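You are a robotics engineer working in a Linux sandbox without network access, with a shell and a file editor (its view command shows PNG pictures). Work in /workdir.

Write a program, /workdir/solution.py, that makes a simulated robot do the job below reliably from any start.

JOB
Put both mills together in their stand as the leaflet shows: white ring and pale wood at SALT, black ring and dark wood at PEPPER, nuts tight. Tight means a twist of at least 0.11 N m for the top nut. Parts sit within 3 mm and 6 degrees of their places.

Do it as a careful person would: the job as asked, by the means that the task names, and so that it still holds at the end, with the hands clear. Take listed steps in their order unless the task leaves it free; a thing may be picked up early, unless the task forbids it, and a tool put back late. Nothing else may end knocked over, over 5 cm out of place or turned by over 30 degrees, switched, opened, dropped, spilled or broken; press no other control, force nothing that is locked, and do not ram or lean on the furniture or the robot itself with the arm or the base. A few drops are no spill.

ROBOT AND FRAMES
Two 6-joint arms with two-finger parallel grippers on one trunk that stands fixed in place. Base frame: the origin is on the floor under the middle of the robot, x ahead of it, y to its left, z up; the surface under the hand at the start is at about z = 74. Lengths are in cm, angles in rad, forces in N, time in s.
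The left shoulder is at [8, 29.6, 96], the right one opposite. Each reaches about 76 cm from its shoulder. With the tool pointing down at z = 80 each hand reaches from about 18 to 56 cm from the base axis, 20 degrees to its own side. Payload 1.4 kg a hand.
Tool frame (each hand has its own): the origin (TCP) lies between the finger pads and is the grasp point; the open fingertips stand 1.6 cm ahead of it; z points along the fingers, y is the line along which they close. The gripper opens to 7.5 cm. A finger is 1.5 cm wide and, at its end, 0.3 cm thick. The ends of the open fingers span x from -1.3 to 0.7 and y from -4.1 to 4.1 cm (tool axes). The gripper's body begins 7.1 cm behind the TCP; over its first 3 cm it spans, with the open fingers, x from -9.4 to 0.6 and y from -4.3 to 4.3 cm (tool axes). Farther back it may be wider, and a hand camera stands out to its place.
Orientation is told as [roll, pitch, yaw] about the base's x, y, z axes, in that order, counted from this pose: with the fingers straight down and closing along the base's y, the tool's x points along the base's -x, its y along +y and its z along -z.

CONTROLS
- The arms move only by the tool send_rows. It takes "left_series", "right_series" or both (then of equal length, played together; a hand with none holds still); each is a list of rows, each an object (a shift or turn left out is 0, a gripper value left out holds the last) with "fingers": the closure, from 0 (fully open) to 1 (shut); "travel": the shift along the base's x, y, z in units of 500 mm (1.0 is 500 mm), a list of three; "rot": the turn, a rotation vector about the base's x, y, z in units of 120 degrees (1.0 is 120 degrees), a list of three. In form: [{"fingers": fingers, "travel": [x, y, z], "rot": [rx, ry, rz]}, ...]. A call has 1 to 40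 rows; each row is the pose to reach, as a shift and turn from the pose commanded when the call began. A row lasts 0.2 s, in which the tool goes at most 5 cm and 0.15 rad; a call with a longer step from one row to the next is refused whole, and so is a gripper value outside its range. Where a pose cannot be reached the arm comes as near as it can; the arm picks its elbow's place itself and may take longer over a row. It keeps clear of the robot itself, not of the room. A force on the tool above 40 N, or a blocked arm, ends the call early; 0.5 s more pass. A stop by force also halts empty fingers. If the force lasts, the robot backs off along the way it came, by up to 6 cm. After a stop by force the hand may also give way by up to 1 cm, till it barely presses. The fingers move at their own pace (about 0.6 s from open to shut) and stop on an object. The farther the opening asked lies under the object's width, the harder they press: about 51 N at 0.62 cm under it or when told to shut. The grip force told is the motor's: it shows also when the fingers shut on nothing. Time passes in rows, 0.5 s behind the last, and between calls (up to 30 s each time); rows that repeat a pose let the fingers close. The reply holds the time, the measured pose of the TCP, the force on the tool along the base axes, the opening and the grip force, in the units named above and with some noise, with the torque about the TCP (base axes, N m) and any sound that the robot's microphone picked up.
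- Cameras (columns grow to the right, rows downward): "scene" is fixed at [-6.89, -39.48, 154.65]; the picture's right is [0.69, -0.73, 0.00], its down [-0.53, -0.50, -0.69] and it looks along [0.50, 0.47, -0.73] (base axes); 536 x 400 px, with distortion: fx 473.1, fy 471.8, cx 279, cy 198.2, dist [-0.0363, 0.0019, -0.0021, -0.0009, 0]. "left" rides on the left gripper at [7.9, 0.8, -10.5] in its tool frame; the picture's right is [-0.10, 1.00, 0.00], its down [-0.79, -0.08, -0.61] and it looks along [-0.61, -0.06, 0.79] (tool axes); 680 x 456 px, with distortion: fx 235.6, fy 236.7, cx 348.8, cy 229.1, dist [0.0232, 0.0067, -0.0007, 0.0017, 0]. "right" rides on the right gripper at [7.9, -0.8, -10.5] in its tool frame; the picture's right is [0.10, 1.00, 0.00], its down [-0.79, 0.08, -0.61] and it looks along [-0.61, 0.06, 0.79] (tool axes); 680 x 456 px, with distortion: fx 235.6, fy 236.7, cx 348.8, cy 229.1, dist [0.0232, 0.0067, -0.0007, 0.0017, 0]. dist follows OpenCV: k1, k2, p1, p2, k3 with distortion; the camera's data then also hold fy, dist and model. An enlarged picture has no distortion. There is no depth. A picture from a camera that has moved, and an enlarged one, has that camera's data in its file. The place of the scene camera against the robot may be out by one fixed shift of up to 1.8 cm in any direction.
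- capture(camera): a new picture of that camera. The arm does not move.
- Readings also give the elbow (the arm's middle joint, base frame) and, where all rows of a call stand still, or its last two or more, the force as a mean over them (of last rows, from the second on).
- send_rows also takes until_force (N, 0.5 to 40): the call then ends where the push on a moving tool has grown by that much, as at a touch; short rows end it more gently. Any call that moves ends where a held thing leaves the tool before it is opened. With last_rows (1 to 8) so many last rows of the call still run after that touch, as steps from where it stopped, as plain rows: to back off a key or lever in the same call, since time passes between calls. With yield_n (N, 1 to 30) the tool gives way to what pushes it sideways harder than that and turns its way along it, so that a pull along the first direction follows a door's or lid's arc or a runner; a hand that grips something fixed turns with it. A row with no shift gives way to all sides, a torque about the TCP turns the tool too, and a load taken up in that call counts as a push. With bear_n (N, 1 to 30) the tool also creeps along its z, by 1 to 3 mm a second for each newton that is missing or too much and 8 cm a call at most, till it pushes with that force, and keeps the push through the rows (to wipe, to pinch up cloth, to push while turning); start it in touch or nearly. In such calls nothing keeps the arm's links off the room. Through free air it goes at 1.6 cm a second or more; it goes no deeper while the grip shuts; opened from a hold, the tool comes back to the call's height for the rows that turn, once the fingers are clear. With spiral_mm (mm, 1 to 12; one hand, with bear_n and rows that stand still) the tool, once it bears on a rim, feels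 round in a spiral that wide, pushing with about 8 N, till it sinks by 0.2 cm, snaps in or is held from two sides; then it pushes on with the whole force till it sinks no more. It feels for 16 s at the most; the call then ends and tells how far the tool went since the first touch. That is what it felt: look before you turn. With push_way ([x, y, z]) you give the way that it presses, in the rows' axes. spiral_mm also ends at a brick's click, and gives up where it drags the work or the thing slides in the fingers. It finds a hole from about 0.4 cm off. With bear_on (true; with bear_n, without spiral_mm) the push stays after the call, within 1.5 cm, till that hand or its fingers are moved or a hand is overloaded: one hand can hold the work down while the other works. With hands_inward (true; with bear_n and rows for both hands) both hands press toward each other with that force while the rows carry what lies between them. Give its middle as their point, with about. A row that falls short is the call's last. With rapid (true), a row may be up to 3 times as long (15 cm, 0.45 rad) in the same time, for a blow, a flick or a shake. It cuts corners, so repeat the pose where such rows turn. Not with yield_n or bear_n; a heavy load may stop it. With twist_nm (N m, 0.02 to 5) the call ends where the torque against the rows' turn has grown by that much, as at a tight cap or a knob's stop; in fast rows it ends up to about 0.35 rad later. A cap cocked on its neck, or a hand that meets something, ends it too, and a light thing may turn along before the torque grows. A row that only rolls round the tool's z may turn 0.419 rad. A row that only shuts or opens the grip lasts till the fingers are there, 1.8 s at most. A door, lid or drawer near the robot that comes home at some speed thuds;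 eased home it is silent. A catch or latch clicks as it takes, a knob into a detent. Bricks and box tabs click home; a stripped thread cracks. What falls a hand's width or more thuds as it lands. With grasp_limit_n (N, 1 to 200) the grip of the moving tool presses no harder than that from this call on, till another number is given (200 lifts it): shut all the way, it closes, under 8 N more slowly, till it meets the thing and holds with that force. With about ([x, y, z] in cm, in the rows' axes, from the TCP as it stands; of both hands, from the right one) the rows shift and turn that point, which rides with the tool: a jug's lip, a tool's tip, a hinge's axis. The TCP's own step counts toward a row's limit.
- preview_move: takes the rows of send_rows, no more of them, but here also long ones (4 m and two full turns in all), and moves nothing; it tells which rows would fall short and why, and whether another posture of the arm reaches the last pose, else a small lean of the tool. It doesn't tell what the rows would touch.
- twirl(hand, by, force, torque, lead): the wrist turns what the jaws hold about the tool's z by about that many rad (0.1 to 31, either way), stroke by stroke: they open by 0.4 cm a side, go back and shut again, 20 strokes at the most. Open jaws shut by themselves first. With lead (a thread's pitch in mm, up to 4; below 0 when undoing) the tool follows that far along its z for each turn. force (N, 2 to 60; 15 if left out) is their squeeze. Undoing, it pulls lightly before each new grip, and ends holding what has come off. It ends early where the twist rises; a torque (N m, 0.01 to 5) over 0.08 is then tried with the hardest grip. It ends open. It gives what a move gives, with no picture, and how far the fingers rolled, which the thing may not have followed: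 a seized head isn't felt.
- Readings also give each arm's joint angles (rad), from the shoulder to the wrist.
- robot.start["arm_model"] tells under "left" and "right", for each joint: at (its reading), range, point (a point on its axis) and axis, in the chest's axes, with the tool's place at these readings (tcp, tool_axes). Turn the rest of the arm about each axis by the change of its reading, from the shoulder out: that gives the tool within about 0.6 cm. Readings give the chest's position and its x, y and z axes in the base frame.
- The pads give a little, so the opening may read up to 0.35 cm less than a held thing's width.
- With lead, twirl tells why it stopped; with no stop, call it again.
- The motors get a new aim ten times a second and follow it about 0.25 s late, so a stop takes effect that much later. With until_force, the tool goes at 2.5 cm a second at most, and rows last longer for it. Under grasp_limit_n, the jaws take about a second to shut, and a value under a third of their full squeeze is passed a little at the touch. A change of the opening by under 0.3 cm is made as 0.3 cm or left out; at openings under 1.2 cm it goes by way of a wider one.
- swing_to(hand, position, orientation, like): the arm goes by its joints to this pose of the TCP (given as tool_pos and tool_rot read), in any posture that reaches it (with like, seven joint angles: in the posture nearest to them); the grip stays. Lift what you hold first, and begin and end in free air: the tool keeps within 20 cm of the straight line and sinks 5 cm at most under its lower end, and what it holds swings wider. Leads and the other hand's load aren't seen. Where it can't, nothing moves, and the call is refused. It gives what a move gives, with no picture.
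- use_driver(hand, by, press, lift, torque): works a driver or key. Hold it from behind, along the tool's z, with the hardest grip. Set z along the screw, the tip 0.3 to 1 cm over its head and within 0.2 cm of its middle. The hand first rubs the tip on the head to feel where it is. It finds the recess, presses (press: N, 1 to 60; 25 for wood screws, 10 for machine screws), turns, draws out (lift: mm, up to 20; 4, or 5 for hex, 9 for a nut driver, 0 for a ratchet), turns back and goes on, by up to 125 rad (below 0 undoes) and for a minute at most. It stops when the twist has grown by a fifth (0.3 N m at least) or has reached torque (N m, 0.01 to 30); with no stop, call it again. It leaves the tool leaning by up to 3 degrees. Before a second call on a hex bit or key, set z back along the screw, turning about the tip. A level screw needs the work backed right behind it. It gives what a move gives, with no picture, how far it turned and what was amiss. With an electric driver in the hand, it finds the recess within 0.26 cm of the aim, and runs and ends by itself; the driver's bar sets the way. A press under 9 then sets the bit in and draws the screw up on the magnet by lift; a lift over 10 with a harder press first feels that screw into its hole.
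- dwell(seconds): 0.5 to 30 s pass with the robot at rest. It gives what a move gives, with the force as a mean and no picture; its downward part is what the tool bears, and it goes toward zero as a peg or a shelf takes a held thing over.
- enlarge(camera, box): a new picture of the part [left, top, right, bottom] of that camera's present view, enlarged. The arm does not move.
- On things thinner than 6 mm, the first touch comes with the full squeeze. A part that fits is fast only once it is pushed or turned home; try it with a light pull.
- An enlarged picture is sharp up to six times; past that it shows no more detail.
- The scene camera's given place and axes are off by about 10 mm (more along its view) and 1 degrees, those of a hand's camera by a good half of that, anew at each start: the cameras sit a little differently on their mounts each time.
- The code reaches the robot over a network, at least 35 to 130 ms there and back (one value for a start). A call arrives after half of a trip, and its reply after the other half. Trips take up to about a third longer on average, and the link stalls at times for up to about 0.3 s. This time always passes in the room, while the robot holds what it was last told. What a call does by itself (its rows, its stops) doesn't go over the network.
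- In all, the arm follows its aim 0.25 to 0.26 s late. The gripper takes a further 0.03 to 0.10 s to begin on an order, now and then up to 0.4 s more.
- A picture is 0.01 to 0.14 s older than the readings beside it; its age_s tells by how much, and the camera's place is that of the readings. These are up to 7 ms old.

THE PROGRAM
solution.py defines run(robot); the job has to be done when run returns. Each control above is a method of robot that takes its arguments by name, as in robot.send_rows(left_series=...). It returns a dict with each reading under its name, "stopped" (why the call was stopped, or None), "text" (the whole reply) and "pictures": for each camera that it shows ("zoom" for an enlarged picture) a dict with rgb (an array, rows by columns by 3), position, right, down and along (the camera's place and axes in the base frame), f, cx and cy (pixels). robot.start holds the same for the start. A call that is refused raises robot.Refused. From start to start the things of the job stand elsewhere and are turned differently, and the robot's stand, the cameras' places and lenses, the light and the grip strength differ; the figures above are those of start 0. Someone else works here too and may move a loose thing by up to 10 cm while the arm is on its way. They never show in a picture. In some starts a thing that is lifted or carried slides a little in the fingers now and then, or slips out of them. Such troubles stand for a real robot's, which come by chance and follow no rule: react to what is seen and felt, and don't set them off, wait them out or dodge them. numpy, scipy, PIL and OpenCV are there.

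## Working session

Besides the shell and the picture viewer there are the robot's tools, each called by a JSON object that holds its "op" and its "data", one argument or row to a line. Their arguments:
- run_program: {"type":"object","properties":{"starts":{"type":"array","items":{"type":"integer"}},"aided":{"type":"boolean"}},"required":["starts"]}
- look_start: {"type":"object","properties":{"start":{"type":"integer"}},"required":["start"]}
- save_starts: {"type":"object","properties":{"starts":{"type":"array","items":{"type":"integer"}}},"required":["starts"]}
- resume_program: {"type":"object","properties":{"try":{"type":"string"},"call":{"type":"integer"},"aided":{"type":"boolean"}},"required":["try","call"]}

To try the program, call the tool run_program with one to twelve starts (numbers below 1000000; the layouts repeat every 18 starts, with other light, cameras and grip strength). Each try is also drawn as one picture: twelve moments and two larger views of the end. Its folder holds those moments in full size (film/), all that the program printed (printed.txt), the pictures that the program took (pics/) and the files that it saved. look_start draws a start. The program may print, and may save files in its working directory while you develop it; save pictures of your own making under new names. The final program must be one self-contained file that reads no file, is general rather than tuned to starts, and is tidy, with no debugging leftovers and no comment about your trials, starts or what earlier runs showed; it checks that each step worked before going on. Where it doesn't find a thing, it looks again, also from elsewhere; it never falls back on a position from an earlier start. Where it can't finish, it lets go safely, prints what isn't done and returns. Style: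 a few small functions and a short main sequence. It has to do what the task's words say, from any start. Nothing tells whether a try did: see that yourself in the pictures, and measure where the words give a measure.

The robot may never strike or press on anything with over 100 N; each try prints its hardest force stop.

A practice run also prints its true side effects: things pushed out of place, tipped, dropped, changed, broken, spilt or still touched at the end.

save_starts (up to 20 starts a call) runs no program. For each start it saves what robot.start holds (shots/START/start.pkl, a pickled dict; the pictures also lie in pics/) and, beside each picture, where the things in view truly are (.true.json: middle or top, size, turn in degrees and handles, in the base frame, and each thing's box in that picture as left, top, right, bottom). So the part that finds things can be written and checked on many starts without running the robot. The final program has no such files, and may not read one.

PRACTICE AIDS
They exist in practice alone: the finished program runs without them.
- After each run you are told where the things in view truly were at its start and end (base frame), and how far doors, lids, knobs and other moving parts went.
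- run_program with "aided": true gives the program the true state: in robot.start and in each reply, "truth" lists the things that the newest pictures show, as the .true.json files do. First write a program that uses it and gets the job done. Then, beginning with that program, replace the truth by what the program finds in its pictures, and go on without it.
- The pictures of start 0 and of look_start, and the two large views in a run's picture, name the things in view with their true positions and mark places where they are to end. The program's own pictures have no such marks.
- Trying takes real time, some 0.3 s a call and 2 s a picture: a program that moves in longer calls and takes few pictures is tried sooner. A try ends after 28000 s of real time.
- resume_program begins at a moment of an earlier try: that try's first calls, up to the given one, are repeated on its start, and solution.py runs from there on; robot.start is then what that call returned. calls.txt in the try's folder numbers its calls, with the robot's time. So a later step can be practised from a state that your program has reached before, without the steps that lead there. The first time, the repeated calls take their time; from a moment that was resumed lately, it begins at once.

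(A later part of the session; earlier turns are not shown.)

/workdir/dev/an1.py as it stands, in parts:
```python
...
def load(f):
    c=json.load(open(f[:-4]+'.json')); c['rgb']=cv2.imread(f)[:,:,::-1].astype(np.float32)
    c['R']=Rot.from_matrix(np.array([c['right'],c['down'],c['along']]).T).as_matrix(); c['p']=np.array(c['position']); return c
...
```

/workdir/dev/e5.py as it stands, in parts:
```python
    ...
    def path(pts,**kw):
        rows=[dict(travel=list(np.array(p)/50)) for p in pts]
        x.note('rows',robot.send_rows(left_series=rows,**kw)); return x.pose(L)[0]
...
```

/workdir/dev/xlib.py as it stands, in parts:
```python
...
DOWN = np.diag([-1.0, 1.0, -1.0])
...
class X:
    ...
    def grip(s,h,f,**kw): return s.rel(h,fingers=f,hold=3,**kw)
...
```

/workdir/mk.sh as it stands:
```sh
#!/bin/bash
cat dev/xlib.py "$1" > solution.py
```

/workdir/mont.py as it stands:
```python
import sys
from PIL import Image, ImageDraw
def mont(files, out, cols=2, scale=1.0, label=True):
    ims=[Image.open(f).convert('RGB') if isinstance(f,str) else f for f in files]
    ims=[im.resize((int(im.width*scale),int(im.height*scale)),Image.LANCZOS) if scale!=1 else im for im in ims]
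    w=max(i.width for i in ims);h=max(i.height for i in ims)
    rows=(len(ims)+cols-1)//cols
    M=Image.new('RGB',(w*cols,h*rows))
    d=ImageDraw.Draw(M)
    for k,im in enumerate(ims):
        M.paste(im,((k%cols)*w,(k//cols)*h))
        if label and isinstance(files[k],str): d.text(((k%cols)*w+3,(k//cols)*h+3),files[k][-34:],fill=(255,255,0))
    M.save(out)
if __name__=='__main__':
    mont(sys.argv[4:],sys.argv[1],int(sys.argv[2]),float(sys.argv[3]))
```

```bash
cd /workdir
cat > dev/an5.py <<'EOF'
import sys; sys.path.insert(0,'/workdir/dev')
from an1 import *
run='/workdir/runs/006_start0'
A=np.array([[0.10,1.0,0],[-0.79,0.08,-0.61],[-0.61,0.06,0.79]]).T
d=pickle.load(open('/workdir/shots/0/start.pkl','rb'))
for h in('left','right'):
    ms=[]
    for s in range(18):
        d=pickle.load(open(f'/workdir/shots/{s}/start.pkl','rb')); c=d['pictures'][h]
        R=Rot.from_euler('xyz',d[h+'_tool_rot']).as_matrix()@DOWN
        ms.append(np.r_[R.T@(c['position']-d[h+'_tool_pos']),(R.T@np.array([c['right'],c['down'],c['along']]).T).T.ravel(),c['f'],c['fy'],c['cx'],c['cy'],c['dist']])
    print(h,np.mean(ms,0).round(4).tolist(),np.std(ms,0).max())
m=np.mean(ms,0); C=m[:3]; A=m[3:12].reshape(3,3).T
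rows={}
for n,w in (('018',3.75),('020',2.645),('022',1.5)):
    c=load(f'{run}/pics/{n}_zoom.png'); g=cv2.GaussianBlur(c['rgb'].mean(2),(0,0),0.7)
    for k,ang in enumerate(np.radians(np.arange(32.6,52,0.01))):
        if not (k%100==0 or (k<200 and k%20==0)): continue
        e=np.array([-np.sin(ang),0,np.cos(ang)]); t=np.linspace(-.45,.45,3000)
        q=(e[None]+t[:,None]*[0,1,0])@A; u=c['cx']+c['f']*q[:,0]/q[:,2]; v=c['cy']+c['f']*q[:,1]/q[:,2]
        I=map_coordinates(g,[v,u],order=1,cval=0); dark=I<115
        for sg in(-1,1):
            t0=(sg*(w+0.15)-C[1])/14; i=np.argmin(abs(t-t0)); 
            near=np.nonzero(dark)[0]
            if not len(near): continue
            i=near[np.argmin(abs(near-i))]
            if abs(t[i]-t0)>0.03: continue
            a=i;b=i
            while a>0 and dark[a-1]:a-=1
            while b<2999 and dark[b+1]:b+=1
            inner,outer=(t[a],t[b]) if sg>0 else (t[b],t[a])
            rows.setdefault(k,{'i':[],'o':[]}); rows[k]['i'].append((sg,w,inner))
            if I[min(b+3,2999) if sg>0 else a-3]>0: rows[k]['o'].append((sg,w,outer))
for k in sorted(rows):
    ang=np.radians(32.6+k*.01); s=f'{np.degrees(ang):.1f}'
    for key in 'io':
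        r=np.array(rows[k][key])
        if len(r)<4: continue
        # C_y + L*t = sg*(w+off)+y0
        X=np.c_[r[:,2],-r[:,0],np.ones(len(r))]; sol,*_=np.linalg.lstsq(X,r[:,0]*r[:,1],rcond=None)
        s+=f'  {key}: x={C[0]-sol[0]*np.sin(ang):.2f} z={C[2]+sol[0]*np.cos(ang):.2f} off={sol[1]:.2f} cy={sol[2]:.2f} res={abs(X@sol-r[:,0]*r[:,1]).max():.3f}'
    print(s)
EOF
python3 dev/an5.py; python3 - <<'EOF'
import cv2,numpy as np
a=cv2.imread('/workdir/runs/006_start0/pics/022_zoom.png'); b=cv2.imread('/workdir/shots/13/pics/000_scene.png'); c=cv2.imread('/workdir/shots/9/pics/000_scene.png')
a=np.clip(255*(a/255.)**0.5,0,255).astype(np.uint8)
M=np.zeros((800,680+1072,3),np.uint8); M[:a.shape[0],:680]=a; M[:,680:]=cv2.resize(c,None,fx=2,fy=2,interpolation=cv2.INTER_CUBIC); cv2.imwrite('/workdir/tmp/a.png',M)
EOF
```

```text
left [7.9731, 0.7557, -10.4104, -0.0973, 0.9952, 0.0004, -0.7871, -0.0767, -0.6121, -0.6091, -0.0599, 0.7908, 235.6, 236.7, 348.8, 229.1, 0.0232, 0.0067, -0.0007, 0.0017, 0.0] 0.10082210314121277
right [7.8929, -0.7975, -10.5841, 0.0978, 0.9952, 0.0, -0.7869, 0.0774, -0.6123, -0.6093, 0.0599, 0.7907, 235.6, 236.7, 348.8, 229.1, 0.0232, 0.0067, -0.0007, 0.0017, 0.0] 0.04730669347984675
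32.6  i: x=0.16 z=1.50 off=0.02 cy=-0.83 res=0.002  o: x=0.84 z=0.45 off=0.46 cy=-0.85 res=0.009
32.8  i: x=0.10 z=1.51 off=0.02 cy=-0.83 res=0.003  o: x=0.84 z=0.37 off=0.48 cy=-0.85 res=0.009
33.0  i: x=0.05 z=1.50 off=0.02 cy=-0.83 res=0.003  o: x=0.83 z=0.29 off=0.49 cy=-0.85 res=0.010
33.2  i: x=-0.02 z=1.52 off=0.02 cy=-0.84 res=0.003  o: x=0.83 z=0.20 off=0.51 cy=-0.85 res=0.011
33.4  i: x=-0.08 z=1.51 off=0.02 cy=-0.84 res=0.002  o: x=0.84 z=0.11 off=0.52 cy=-0.85 res=0.009
33.6  i: x=-0.13 z=1.49 off=0.02 cy=-0.84 res=0.003  o: x=0.84 z=0.04 off=0.53 cy=-0.85 res=0.010
33.8  i: x=-0.19 z=1.49 off=0.02 cy=-0.84 res=0.004  o: x=0.84 z=-0.04 off=0.55 cy=-0.85 res=0.009
34.0  i: x=-0.24 z=1.47 off=0.02 cy=-0.84 res=0.003  o: x=0.84 z=-0.12 off=0.56 cy=-0.85 res=0.011
34.2  i: x=-0.30 z=1.47 off=0.02 cy=-0.84 res=0.003  o: x=0.83 z=-0.20 off=0.58 cy=-0.85 res=0.010
34.4  i: x=-0.33 z=1.43 off=0.02 cy=-0.84 res=0.003  o: x=0.84 z=-0.28 off=0.59 cy=-0.85 res=0.009
34.6  i: x=-0.36 z=1.38 off=0.02 cy=-0.84 res=0.004  o: x=0.83 z=-0.35 off=0.61 cy=-0.85 res=0.009
35.6  i: x=-0.53 z=1.18 off=0.02 cy=-0.84 res=0.003  o: x=0.84 z=-0.73 off=0.67 cy=-0.85 res=0.011
36.6  i: x=-0.72 z=1.01 off=0.02 cy=-0.84 res=0.005  o: x=0.88 z=-1.14 off=0.75 cy=-0.89 res=0.187
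37.6  i: x=-0.92 z=0.86 off=-0.61 cy=-0.21 res=1.132  o: x=-0.34 z=0.11 off=1.62 cy=-1.21 res=0.831
38.6  i: x=6.14 z=-8.39 off=-2.91 cy=-0.19 res=0.741  o: x=2.17 z=-3.41 off=0.47 cy=-0.44 res=0.528
39.6  i: x=-1.52 z=0.79 off=-1.16 cy=-2.12 res=1.146  o: x=1.21 z=-2.51 off=1.09 cy=-0.41 res=0.595
40.6  i: x=-1.39 z=0.25 off=0.00 cy=-0.86 res=0.009  o: x=1.81 z=-3.49 off=0.67 cy=-0.50 res=0.714
41.6  i: x=-1.55 z=0.05 off=0.02 cy=-0.85 res=0.003  o: x=1.39 z=-3.26 off=0.92 cy=-0.52 res=0.789
42.6  i: x=-1.13 z=-0.78 off=-0.18 cy=-0.76 res=0.099  o: x=0.82 z=-2.89 off=1.25 cy=-0.53 res=0.831
43.6  i: x=-1.89 z=-0.31 off=0.04 cy=-0.86 res=0.004  o: x=2.00 z=-4.39 off=0.79 cy=-0.24 res=0.935
44.6  i: x=-1.14 z=-1.43 off=-0.26 cy=-0.83 res=0.120  o: x=1.64 z=-4.24 off=0.98 cy=-0.26 res=0.980
45.6  i: x=-1.80 z=-1.09 off=-0.08 cy=-0.80 res=0.060  o: x=1.33 z=-4.16 off=1.14 cy=-0.27 res=1.031
46.6  i: x=-1.47 z=-1.73 off=-0.23 cy=-0.75 res=0.092  o: x=1.13 z=-4.19 off=1.24 cy=-0.28 res=1.084
47.6  i: x=-1.47 z=-2.04 off=-0.27 cy=-0.70 res=0.149  o: x=0.86 z=-4.16 off=1.37 cy=-0.28 res=1.132
48.6  i: x=-1.24 z=-2.54 off=-0.37 cy=-0.65 res=0.191  o: x=0.14 z=-3.75 off=1.74 cy=-0.28 res=1.132
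49.6  i: x=-1.02 z=-3.00 off=-0.47 cy=-0.61 res=0.221  o: x=-0.71 z=-3.27 off=2.17 cy=-0.28 res=1.132
50.6  i: x=-3.08 z=-1.57 off=-0.92 cy=0.18 res=1.129
51.6  i: x=5.31 z=-8.54 off=-3.02 cy=0.27 res=0.707
```

View /workdir/tmp/a.png

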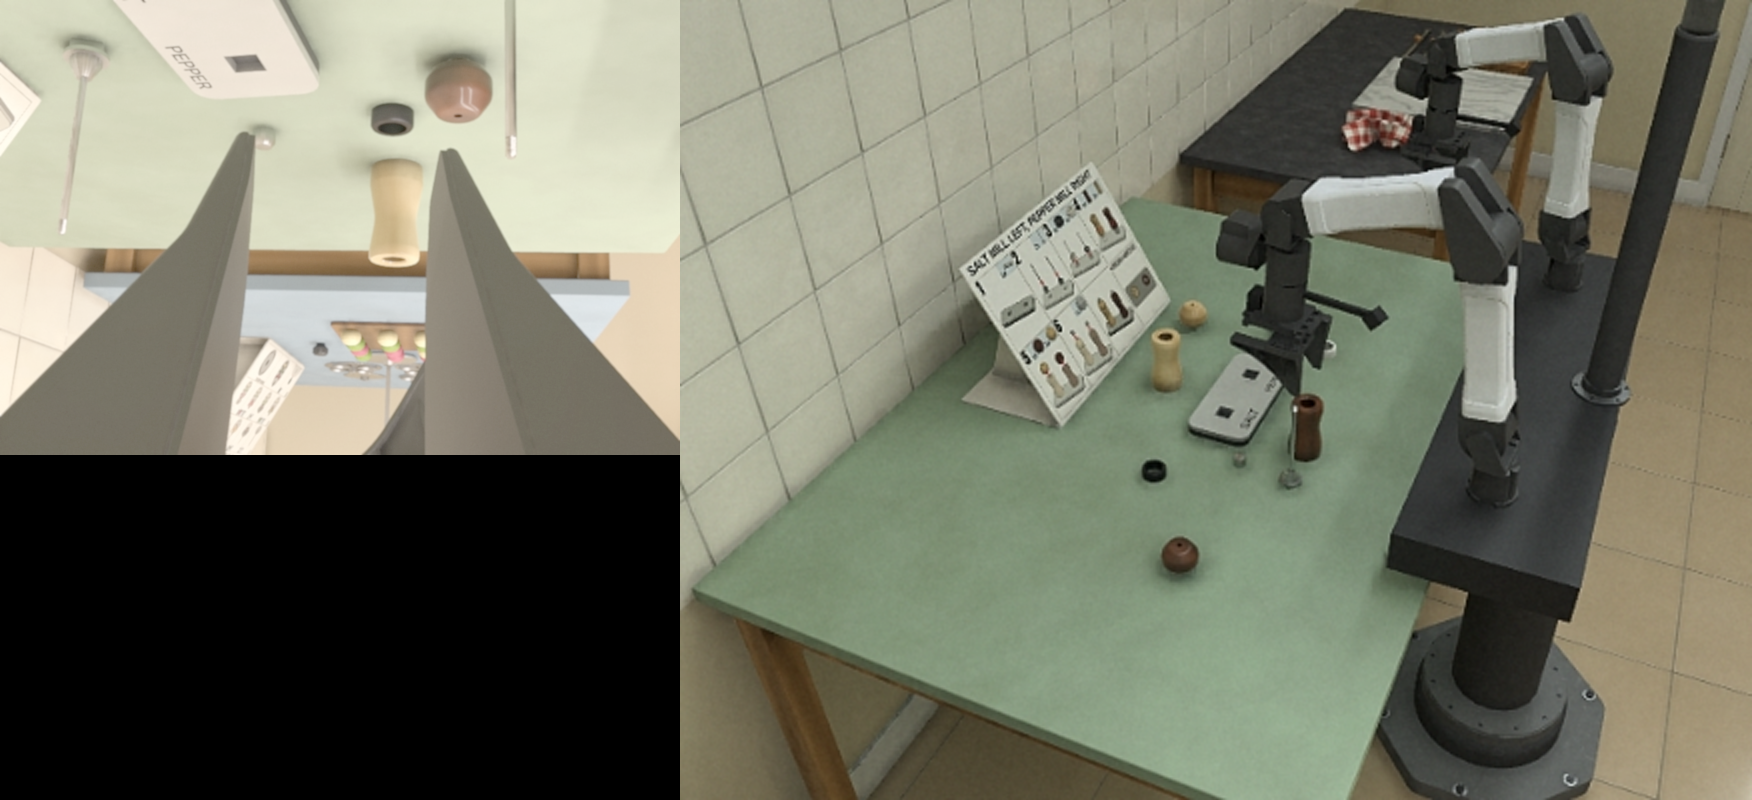

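```bash
cd /workdir; python3 - <<'EOF'
import sys; sys.path.insert(0,'/workdir/dev')
from an1 import *
def ray(c,u,v):
    K=np.array([[c['f'],0,c['cx']],[0,c['fy'],c['cy']],[0,0,1]]); x=cv2.undistortPoints(np.array([[[u,v]]],float),K,np.array(c['dist']))[0,0]
    return c['R']@np.r_[x,1]
c=load('/workdir/shots/9/pics/000_scene.png')
def at(u,v,k,val): d=ray(c,u,v); return c['p']+d*(val-c['p'][k])/d[k]
print('arm base',at(406.5,246,1,30),'other',at(442,140,1,-30),'pole',at(461,194,1,0))
for z in (88,89,90): print(z,'FL',at(355,267.5,2,z),'BL',at(449.5,293,2,z),'FR',at(423,120,2,z))
p=at(355,267.5,2,89); print('bottom',at(354.5,284,1,p[1]))
print('table corner',at(8,298,2,74),at(228,100,2,74),at(335,398,2,74),at(385,131,2,74))
a,b=at(189,213,2,74),at(245,150,2,74); print('leaflet foot',a,b,np.linalg.norm(a-b),'rear foot',at(141,200,2,74))
n=(b-a)/np.linalg.norm(b-a); d=ray(c,140,133); print('top',c['p']+d*((a-c['p'])@n)/(d@n))
for s in range(18):
    for cam in('scene','left','right'):
        for t in json.load(open(f'/workdir/shots/{s}/pics/000_{cam}.true.json'))['things']:
            if 'leaflet' in t['name']: print(s,t)
for f in glob.glob('/workdir/runs/*/log.pkl'):
    T=[t for e in pickle.load(open(f,'rb')) for t in (e.get('truth') or []) if 'leaf' in t['name']]
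    if T: print(f,T[0])
EOF
python3 mont.py tmp/a.png 3 0.8 shots/13/pics/000_{scene,left,right}.png shots/11/pics/000_{scene,left,right}.png
```

```text
arm base [ 6.38 30.   86.6 ] other [  5.82 -30.    87.25] pole [-4.4   0.   86.68]
88 FL [16.73 44.68 88.  ] BL [-6.77 44.62 88.  ] FR [ 14.54 -40.93  88.  ]
89 FL [16.53 45.71 89.  ] BL [-6.72 45.65 89.  ] FR [ 14.37 -38.99  89.  ]
90 FL [16.33 46.74 90.  ] BL [-6.66 46.68 90.  ] FR [ 14.19 -37.04  90.  ]
bottom [16.14 45.71 83.26]
table corner [104.07  78.27  74.  ] [103.01 -53.47  74.  ] [12.09 73.06 74.  ] [ 29.95 -52.46  74.  ]
leaflet foot [77.16 26.22 74.  ] [ 77.08 -16.79  74.  ] 43.01003400994238 rear foot [95.94 26.22 74.  ]
top [ 91.27  26.2  101.12]
13 {'name': 'mills leaflet', 'centre': [73.7, -50.4, 87.3], 'size': [42.0, 19.3, 26.5], 'yaw': -128.0, 'tilt': 0, 'foot_top_z': [74.0, 100.5], 'box': [-5, 47, 153, 270]}
13 {'name': 'mills leaflet', 'centre': [73.7, -50.4, 87.3], 'size': [42.0, 19.3, 26.5], 'yaw': -128.0, 'tilt': 0, 'foot_top_z': [74.0, 100.5], 'box': [-23, 290, 226, 480]}
13 {'name': 'mills leaflet', 'centre': [73.7, -50.4, 87.3], 'size': [42.0, 19.3, 26.5], 'yaw': -128.0, 'tilt': 0, 'foot_top_z': [74.0, 100.5], 'box': [-2, 215, 362, 473]}
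/workdir/runs/005_start8/log.pkl {'name': 'mills leaflet', 'centre': [83.9, 11.0, 87.3], 'size': [42.0, 19.3, 26.5], 'yaw': -88.0, 'tilt': 0, 'foot_top_z': [74.0, 100.5]}
/workdir/runs/003_start0/log.pkl {'name': 'mills leaflet', 'centre': [83.2, 10.5, 87.3], 'size': [42.0, 19.3, 26.5], 'yaw': -89.0, 'tilt': 0, 'foot_top_z': [74.0, 100.5]}
/workdir/runs/005_start5/log.pkl {'name': 'mills leaflet', 'centre': [83.8, -2.0, 87.3], 'size': [42.0, 19.3, 26.5], 'yaw': -85.0, 'tilt': 0, 'foot_top_z': [74.0, 100.5]}
/workdir/runs/007_start0/log.pkl {'name': 'mills leaflet', 'centre': [83.2, 10.5, 87.3], 'size': [42.0, 19.3, 26.5], 'yaw': -89.0, 'tilt': 0, 'foot_top_z': [74.0, 100.5]}
/workdir/runs/005_start3/log.pkl {'name': 'mills leaflet', 'centre': [88.0, 18.5, 87.3], 'size': [42.0, 19.3, 26.5], 'yaw': -100.0, 'tilt': 0, 'foot_top_z': [74.0, 100.5]}
/workdir/runs/004_start0/log.pkl {'name': 'mills leaflet', 'centre': [83.2, 10.5, 87.3], 'size': [42.0, 19.3, 26.5], 'yaw': -89.0, 'tilt': 0, 'foot_top_z': [74.0, 100.5]}
/workdir/runs/007_start7/log.pkl {'name': 'mills leaflet', 'centre': [87.2, 15.9, 87.3], 'size': [42.0, 19.3, 26.5], 'yaw': -92.0, 'tilt': 0, 'foot_top_z': [74.0, 100.5]}
/workdir/runs/005_start0/log.pkl {'name': 'mills leaflet', 'centre': [83.2, 10.5, 87.3], 'size': [42.0, 19.3, 26.5], 'yaw': -89.0, 'tilt': 0, 'foot_top_z': [74.0, 100.5]}
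```

View /workdir/tmp/a.png

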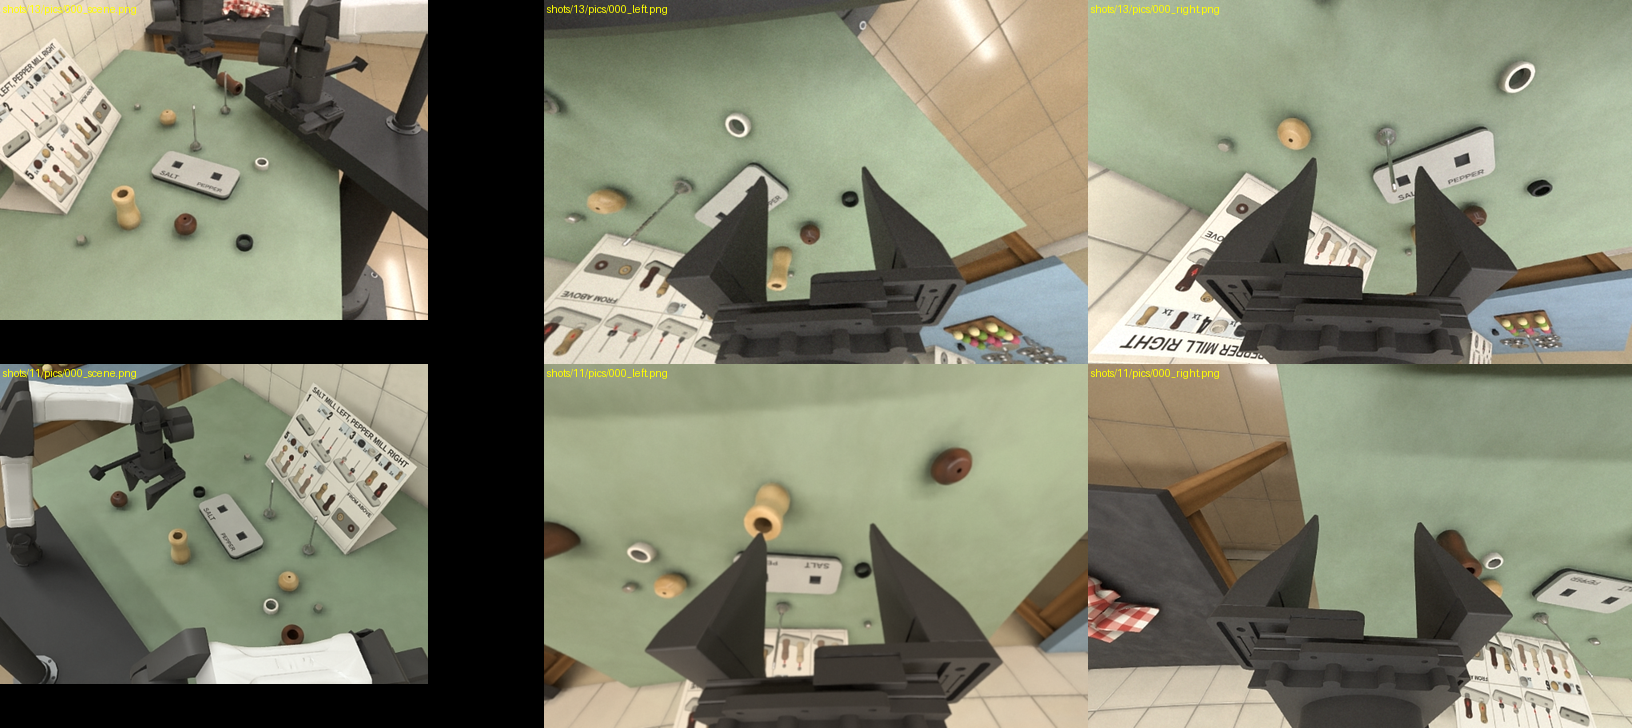

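```bash
cd /workdir && ls && ls dev runs && cat dev/xlib.py && cat dev/kin.py
```

```text
dev
mk.sh
mont.py
pics
runs
shots
solution.py
start0
tmp
dev:
an1.py
an2.py
an3.py
an4.py
an5.py
e1.py
e2.py
e3.py
e4.py
e5.py
kin.py
xlib.py

runs:
002_start0
003_start0
004_start0
005_start0
005_start3
005_start5
005_start8
006_start0
007_start0
007_start7
import numpy as np, pickle, time
from scipy.spatial.transform import Rotation as Rot
np.set_printoptions(precision=2, suppress=True, linewidth=200)
DOWN = np.diag([-1.0, 1.0, -1.0])
D=np.radians
def rx(a): return Rot.from_rotvec([a,0,0]).as_matrix()
def ry(a): return Rot.from_rotvec([0,a,0]).as_matrix()
def rz(a): return Rot.from_rotvec([0,0,a]).as_matrix()
def att(heading, tilt): return rz(heading) @ ry(-tilt) @ DOWN
def rv(R): return Rot.from_matrix(R).as_rotvec()
AX={'left':np.array([6.,30.,96.]),'right':np.array([6.,-30.,96.])}
def head(side,p): return np.arctan2(p[1]-AX[side][1],p[0]-AX[side][0])
class X:
    def __init__(s,robot):
        s.robot=robot; s.r=dict(robot.start); s.log=[]; s.truth=robot.start.get('truth')
    def note(s,kind,r,**kw):
        s.r.update({k:v for k,v in r.items() if k!='pictures'})
        e={k:v for k,v in s.r.items() if k not in('pictures','arm_model')}
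        e['pics']={k:{a:b for a,b in v.items() if a!='rgb'} for k,v in r.get('pictures',{}).items()}
        e['kind']=kind; e.update(kw); s.log.append(e); return r
    def save(s): pickle.dump(s.log,open('log.pkl','wb'))
    def pose(s,h):
        return np.array(s.r[h+'_tool_pos']), Rot.from_euler('xyz',s.r[h+'_tool_rot']).as_matrix()@DOWN
    def show(s,h,tag=''):
        r=s.r; print(f"{tag:14s} t={r['clock']:.1f} p={r[h+'_tool_pos']} rot={np.degrees(r[h+'_tool_rot'])} F={r[h+'_ft_force']} T={r[h+'_ft_torque']} w={r[h+'_width']} g={r[h+'_gripper_force']} stop={r['stopped']}")
    def rel(s,h,d=(0,0,0),w=(0,0,0),fingers=None,step=3.0,rstep=0.12,hold=0,**kw):
        d=np.array(d,float); w=np.array(w,float)
        n=max(1,int(np.ceil(max(np.linalg.norm(d)/step,np.linalg.norm(w)/rstep))))
        if n+hold>40:
            s.rel(h,d/2,w/2,fingers,step,rstep,0,**kw)
            if s.r['stopped']: return
            return s.rel(h,d/2,w/2,fingers,step,rstep,hold,**kw)
        rows=[dict(travel=list(d*k/n/50),rot=list(w*k/n/D(120))) for k in list(range(1,n+1))+[n]*hold]
        if fingers is not None:
            for r in rows: r['fingers']=fingers
        return s.note('rows',s.robot.send_rows(**{h+'_series':rows},**kw),d=d,w=w,hand=h)
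    def go(s,h,p,R=None,n=1,tol=0.1,**kw):
        for i in range(n):
            p0,R0=s.pose(h)
            if R is None: R=R0
            d=np.array(p)-p0; w=rv(R@R0.T)
            if i and np.linalg.norm(d)<tol and np.linalg.norm(w)<0.01: break
            r=s.rel(h,d,w,**kw)
            if s.r['stopped']: break
        return r
    def grip(s,h,f,**kw): return s.rel(h,fingers=f,hold=3,**kw)
    def cap(s,c): return s.note('cap',s.robot.capture(camera=c),cam=c)['pictures'][c]
    def zoom(s,c,box): return s.note('zoom',s.robot.enlarge(camera=c,box=[float(b) for b in box]),cam=c,box=box)['pictures']['zoom']
    def cam(s,h):
        p,R=s.pose(h); sg=1 if h=='left' else -1
        return dict(position=p+R@[7.9,0.8*sg,-10.5],right=R@[-0.1*sg,0.995,0],down=R@[-0.79,-0.08*sg,-0.61],along=R@[-0.61,-0.06*sg,0.79],f=235.6,cx=348.8,cy=229.1)
    def zoom_at(s,c,P,size):
        pic=s.robot.start['pictures']['scene'] if c=='scene' and 'scene' in s.robot.start['pictures'] else (s.cap('scene') if c=='scene' else s.cam(c))
        q=np.array(P)-pic['position']; z=q@pic['along']
        u=pic['cx']+pic['f']*(q@pic['right'])/z; v=pic['cy']+pic['f']*(q@pic['down'])/z
        a=pic['f']*size/z/2; W,H=(536,400) if c=='scene' else (680,456)
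        return s.zoom(c,[max(0,u-a*W/H),max(0,v-a),min(W,u+a*W/H),min(H,v+a)])
L1,L2,BEND,L3,L4,OFF=26.40,25.22,0.2402,7.39,16.64,4.39
def ik(hand,p,R):
    """returns (heading, q2, q4, q5, yaw, roll), margin"""
    w6=np.asarray(p)+R@np.array([-OFF,0,-L4])-AX[hand]
    h=np.arctan2(w6[1],w6[0])
    M=rz(-h)@R@DOWN   # = Ry(b) Rx(a) Rz(c)
    b,a,c=Rot.from_matrix(M).as_euler('YXZ')
    r=np.hypot(w6[0],w6[1])-2+L3*np.sin(b); z=w6[2]+L3*np.cos(b)
    d=np.hypot(r,z)
    if d>=L1+L2 or d<5: return None,d
    e=np.arccos((d*d-L1*L1-L2*L2)/(2*L1*L2))
    q2=np.arctan2(r,z)-np.arctan2(L2*np.sin(e),L1+L2*np.cos(e))
    q4=e+BEND
    q5=np.pi+b-q2-q4
    return np.array([h,q2,q4,q5,a,c]),d
def ok(hand,p,R,m=0.05,dm=0.3):
    q,d=ik(hand,p,R)
    if q is None or d>L1+L2-dm: return False
    return -1.536+m<q[1]<2.059-m and q[2]<3.054-m and abs(q[3])<1.536-m and abs(q[4])<1.536-m and abs(q[5])<2.059-m
import numpy as np
from scipy.spatial.transform import Rotation as Rot
DOWN = np.diag([-1.0, 1.0, -1.0])
def rx(a): return Rot.from_rotvec([a,0,0]).as_matrix()
def ry(a): return Rot.from_rotvec([0,a,0]).as_matrix()
def rz(a): return Rot.from_rotvec([0,0,a]).as_matrix()
def att(heading, tilt): return rz(heading) @ ry(-tilt) @ DOWN
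AX={'left':np.array([6.,30.,96.]),'right':np.array([6.,-30.,96.])}
L1,L2,BEND,L3,L4,OFF=26.40,25.22,0.2402,7.39,16.64,4.39
def ik(hand,p,R):
    """returns (heading, q2, q4, q5, yaw, roll), margin"""
    w6=np.asarray(p)+R@np.array([-OFF,0,-L4])-AX[hand]
    h=np.arctan2(w6[1],w6[0])
    M=rz(-h)@R@DOWN   # = Ry(b) Rx(a) Rz(c)
    b,a,c=Rot.from_matrix(M).as_euler('YXZ')
    r=np.hypot(w6[0],w6[1])-2+L3*np.sin(b); z=w6[2]+L3*np.cos(b)
    d=np.hypot(r,z)
    if d>=L1+L2: return None,d
    e=np.arccos((d*d-L1*L1-L2*L2)/(2*L1*L2))
    q2=np.arctan2(r,z)-np.arctan2(L2*np.sin(e),L1+L2*np.cos(e))
    q4=e+BEND
    q5=np.pi+b-q2-q4
    return np.array([h,q2,q4,q5,a,c]),d
def ok(hand,p,R,m=0.05,dm=0.3):
    q,d=ik(hand,p,R)
    if q is None or d>L1+L2-dm: return False
    return -1.536+m<q[1]<2.059-m and q[2]<3.054-m and abs(q[3])<1.536-m and abs(q[4])<1.536-m and abs(q[5])<2.059-m
if __name__=='__main__':
    print(ik('left',[31.04,24.22,96.19],rx(-0.005)@DOWN))
    print(ik('right',[29.12,-41.34,99.2],ry(0.011)@rx(-0.009)@DOWN))
    np.set_printoptions(linewidth=200)
    for z in [75.5,80,86,92,98,102]:
        print('z',z)
        for hd in [0,30,60,90,110]:
            row=[]
            for t in [-60,-45,-37,-20,-10,0,10,20,30,40,45,50,60,70]:
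                rs=[r for r in np.arange(10,80,0.5) if ok('left',[6+r,30,z],att(np.radians(hd),np.radians(t)))]
                row.append(f"{t}:{min(rs):.0f}-{max(rs):.0f}" if rs else f"{t}:--")
            print('  hd',hd,' '.join(row))
```

View /workdir/start0/pics/000_scene.png

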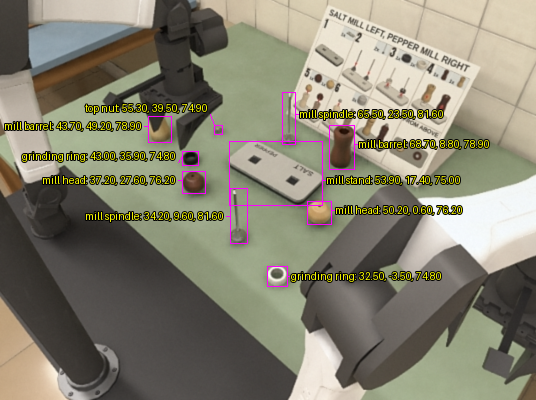

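```bash
cd /workdir && ls tmp | head -80; ls runs/006_start0/pics | grep png | head -40; ls runs/004_start0/pics | grep png; ls runs/004_start0; cat dev/an1.py
```

```text
a.png
b.png
fit0.txt
fit3.txt
fit5.txt
fit8.txt
000_left.png
000_right.png
000_scene.png
006_right.png
011_right.png
012_zoom.png
013_zoom.png
014_zoom.png
018_zoom.png
020_zoom.png
022_zoom.png
025_zoom.png
031_zoom.png
032_zoom.png
038_zoom.png
042_zoom.png
047_zoom.png
053_zoom.png
000_left.png
000_right.png
000_scene.png
009_left.png
013_left.png
020_zoom.png
021_zoom.png
036_left.png
040_left.png
047_zoom.png
048_zoom.png
067_left.png
071_left.png
078_zoom.png
079_zoom.png
097_left.png
101_left.png
108_zoom.png
109_zoom.png
127_left.png
131_left.png
137_zoom.png
138_zoom.png
calls.txt
film
film.png
log.pkl
pics
printed.txt
solution.py
import numpy as np, cv2, pickle, json, sys, glob
from scipy.optimize import least_squares
from scipy.ndimage import map_coordinates
from scipy.spatial.transform import Rotation as Rot
sys.path.insert(0,'/workdir/dev')
from xlib import *
def load(f):
    c=json.load(open(f[:-4]+'.json')); c['rgb']=cv2.imread(f)[:,:,::-1].astype(np.float32)
    c['R']=Rot.from_matrix(np.array([c['right'],c['down'],c['along']]).T).as_matrix(); c['p']=np.array(c['position']); return c
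def proj(c,P,R,p):
    q=(P-p)@R; return np.c_[c['cx']+c['f']*q[:,0]/q[:,2], c['cy']+c['f']*q[:,1]/q[:,2]]
def stand_pts(sh):
    a,b,r,s,d=sh
    P=[];N=[]
    for sg in(1,-1):
        for t in np.linspace(-1,1,40): P.append([t*(a-r),sg*b]);N.append([0,sg])
        for t in np.linspace(-1,1,16): P.append([sg*a,t*(b-r)]);N.append([sg,0])
        for s2 in(1,-1):
            for t in np.linspace(0.1,1.47,6): P.append([sg*(a-r+r*np.cos(t)),s2*(b-r+r*np.sin(t))]);N.append([sg*np.cos(t),s2*np.sin(t)])
            for t in np.linspace(-.8,.8,9):
                P.append([sg*d+t*s,s2*s]);N.append([0,-s2]); P.append([sg*d+s2*s,t*s]);N.append([-s2,0])
    P=np.array(P);N=np.array(N,float); return np.c_[P,np.zeros(len(P))],np.c_[N,np.zeros(len(P))]
def fit(c,S,yaw,sh,free=False):
    g=cv2.GaussianBlur(c['rgb'][:,:,2]*0.6+c['rgb'][:,:,0]*0.4,(0,0),0.8)
    Rs=rz(yaw)
    def pose(x): return Rot.from_rotvec(x[3:6]).as_matrix()@c['R'], c['p']+x[:3]
    def pts(x):
        P,N=stand_pts(x[6:] if free else sh); R,p=pose(x)
        return proj(c,P@Rs.T+S,R,p),proj(c,(P+0.01*np.cross([0,0,1],N))@Rs.T+S,R,p),proj(c,(P+0.01*N)@Rs.T+S,R,p)
    x=np.r_[np.zeros(6),sh] if free else np.zeros(6)
    # coarse shift
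    gx=cv2.Sobel(cv2.GaussianBlur(g,(0,0),3),cv2.CV_32F,1,0);gy=cv2.Sobel(cv2.GaussianBlur(g,(0,0),3),cv2.CV_32F,0,1)
    u,ut,un=pts(x); t=ut-u; t/=np.linalg.norm(t,axis=1)[:,None]; n=np.c_[-t[:,1],t[:,0]]; n*=np.sign(((un-u)*n).sum(1))[:,None]
    best=(-1e9,None)
    for du in range(-80,81,4):
        for dv in range(-80,81,4):
            w=(u+[du,dv]).astype(int); k=(w[:,0]>=0)&(w[:,0]<g.shape[1])&(w[:,1]>=0)&(w[:,1]<g.shape[0])
            sc=np.clip(-(gx[w[k,1],w[k,0]]*n[k,0]+gy[w[k,1],w[k,0]]*n[k,1]),-20,40).sum()
            if sc>best[0]: best=(sc,(du,dv))
    x[:6]=least_squares(lambda y:np.r_[(pts(np.r_[y,x[6:]])[0]-u-best[1]).ravel(),y[:3]*100],x[:6]).x
    for rng in(14,10,6,4,3,2,2):
        u,ut,un=pts(x); t=ut-u; t/=np.linalg.norm(t,axis=1)[:,None]; n=np.c_[-t[:,1],t[:,0]]; n*=np.sign(((un-u)*n).sum(1))[:,None]
        s=np.arange(-rng-1,rng+1.01,0.5); Q=u[:,None]+s[None,:,None]*n[:,None]
        I=map_coordinates(g,[Q[...,1],Q[...,0]],order=1,cval=np.nan)
        G=-(I[:,2:]-I[:,:-2]); bad=np.isnan(G).any(1); G[bad]=0
        G2=np.minimum(G,12)*np.exp(-0.5*(s[1:-1]/rng)**2)*np.c_[np.zeros((len(G),1)),(G[:,1:-1]>=G[:,2:])&(G[:,1:-1]>=G[:,:-2]),np.zeros((len(G),1))]
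        j=np.clip(G2.argmax(1),1,G.shape[1]-2); i=np.arange(len(j))
        a,b,d=G[i,j-1],G[i,j],G[i,j+1]; off=s[1:-1][j]+0.5*np.clip(0.5*(a-d)/(a-2*b+d-1e-9),-1,1)
        k=(~bad)&(G2.max(1)>3); tgt=u+off[:,None]*n
        f=lambda y:np.r_[((pts(y)[0]-tgt)*n).sum(1)[k],(y[6]-11.2)*1e3 if free else 0]
        r=least_squares(f,x,loss='cauchy',f_scale=max(0.3,rng/8)); x=r.x
    R,p=pose(x); res=f(x)
    return x,R,p,np.median(abs(res)),(abs(res)<0.7).mean()
if __name__=='__main__':
    run=sys.argv[1]; log=pickle.load(open(run+'/log.pkl','rb'))
    st=[t for e in log for t in (e.get('truth') or []) if 'stand' in t['name']][0]
    S=np.array(st['centre'])+[0,0,1]; yaw=D(st['yaw'])
    out=[]; files=sorted(glob.glob(run+'/pics/*_zoom.png'))
    for i,e in enumerate(log):
        if e['kind']!='zoom': continue
        c=load(files.pop(0))
        x,R,p,med,fr=fit(c,S,yaw,[11.2,5.2,1.8,1.27,5.8],free=len(sys.argv)>2)
        print(i+1,e['cam'],x[:3],np.degrees(x[3:6]),x[6:].round(3).tolist(),round(med,2),round(fr,2))
        out.append(dict(e=e,R=R,p=p,R0=c['R'],p0=c['p'],med=med,fr=fr,prev=log[i-2],prev2=log[i-3] if i>2 else None))
        if len(sys.argv)>2 and len(out)>13: break
    if len(sys.argv)==2: pickle.dump(out,open(run+'/fit.pkl','wb'))
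```

```bash
cd /workdir && R=runs/006_start0/pics; python3 mont.py tmp/a.png 3 0.75 $R/006_right.png $R/012_zoom.png $R/013_zoom.png $R/014_zoom.png $R/031_zoom.png $R/032_zoom.png $R/038_zoom.png $R/042_zoom.png $R/047_zoom.png; R=runs/004_start0/pics; python3 mont.py tmp/b.png 4 0.6 $R/009_left.png $R/013_left.png $R/020_zoom.png $R/021_zoom.png $R/036_left.png $R/040_left.png $R/047_zoom.png $R/048_zoom.png $R/067_left.png $R/071_left.png $R/078_zoom.png $R/079_zoom.png $R/097_left.png $R/101_left.png $R/108_zoom.png $R/109_zoom.png $R/127_left.png $R/131_left.png $R/137_zoom.png $R/138_zoom.png; cat shots/0/pics/000_scene.true.json | head -70
```

```text
{"time_s": 0.0, "things": [{"name": "mill stand", "centre": [53.9, 17.4, 75.0], "size": [22.4, 10.4, 2.0], "yaw": 95.0, "tilt": 0, "foot_top_z": [74.0, 76.0], "box": [229, 141, 322, 205]}, {"name": "mill spindle", "centre": [34.2, 9.6, 81.6], "size": [3.5, 3.5, 15.2], "yaw": -161.0, "tilt": 0, "foot_top_z": [74.0, 89.2], "box": [230, 188, 247, 243]}, {"name": "grinding ring", "centre": [32.5, -3.5, 74.8], "size": [3.8, 3.8, 1.6], "yaw": -136.0, "tilt": 0, "foot_top_z": [74.0, 75.6], "box": [267, 266, 287, 286]}, {"name": "mill barrel", "centre": [43.7, 49.2, 78.9], "size": [5.4, 5.4, 9.8], "yaw": -53.0, "tilt": 0, "foot_top_z": [74.0, 83.8], "box": [148, 116, 171, 142]}, {"name": "mill head", "centre": [50.2, 0.6, 76.2], "size": [5.2, 5.2, 4.4], "yaw": -24.0, "tilt": 0, "foot_top_z": [74.0, 78.4], "box": [307, 201, 331, 224]}, {"name": "mill spindle", "centre": [65.5, 23.5, 81.6], "size": [3.5, 3.5, 15.2], "yaw": -20.0, "tilt": 0, "foot_top_z": [74.0, 89.2], "box": [282, 92, 295, 144]}, {"name": "grinding ring", "centre": [43.0, 35.9, 74.8], "size": [3.8, 3.8, 1.6], "yaw": -87.0, "tilt": 0, "foot_top_z": [74.0, 75.6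], "box": [182, 151, 198, 165]}, {"name": "mill barrel", "centre": [68.7, 8.8, 78.9], "size": [5.4, 5.4, 9.8], "yaw": 97.0, "tilt": 0, "foot_top_z": [74.0, 83.8], "box": [329, 125, 354, 169]}, {"name": "mill head", "centre": [37.2, 27.6, 76.2], "size": [5.2, 5.2, 4.4], "yaw": -93.0, "tilt": 0, "foot_top_z": [74.0, 78.4], "box": [182, 171, 205, 193]}, {"name": "top nut", "centre": [55.3, 39.5, 74.9], "size": [2.2, 2.1, 1.8], "yaw": -169.0, "tilt": 0, "foot_top_z": [74.0, 75.8], "box": [214, 125, 222, 134]}, {"name": "top nut", "centre": [52.1, -22.0, 74.9], "size": [2.2, 2.1, 1.8], "yaw": 95.0, "tilt": 0, "foot_top_z": [74.0, 75.8]}]}
```

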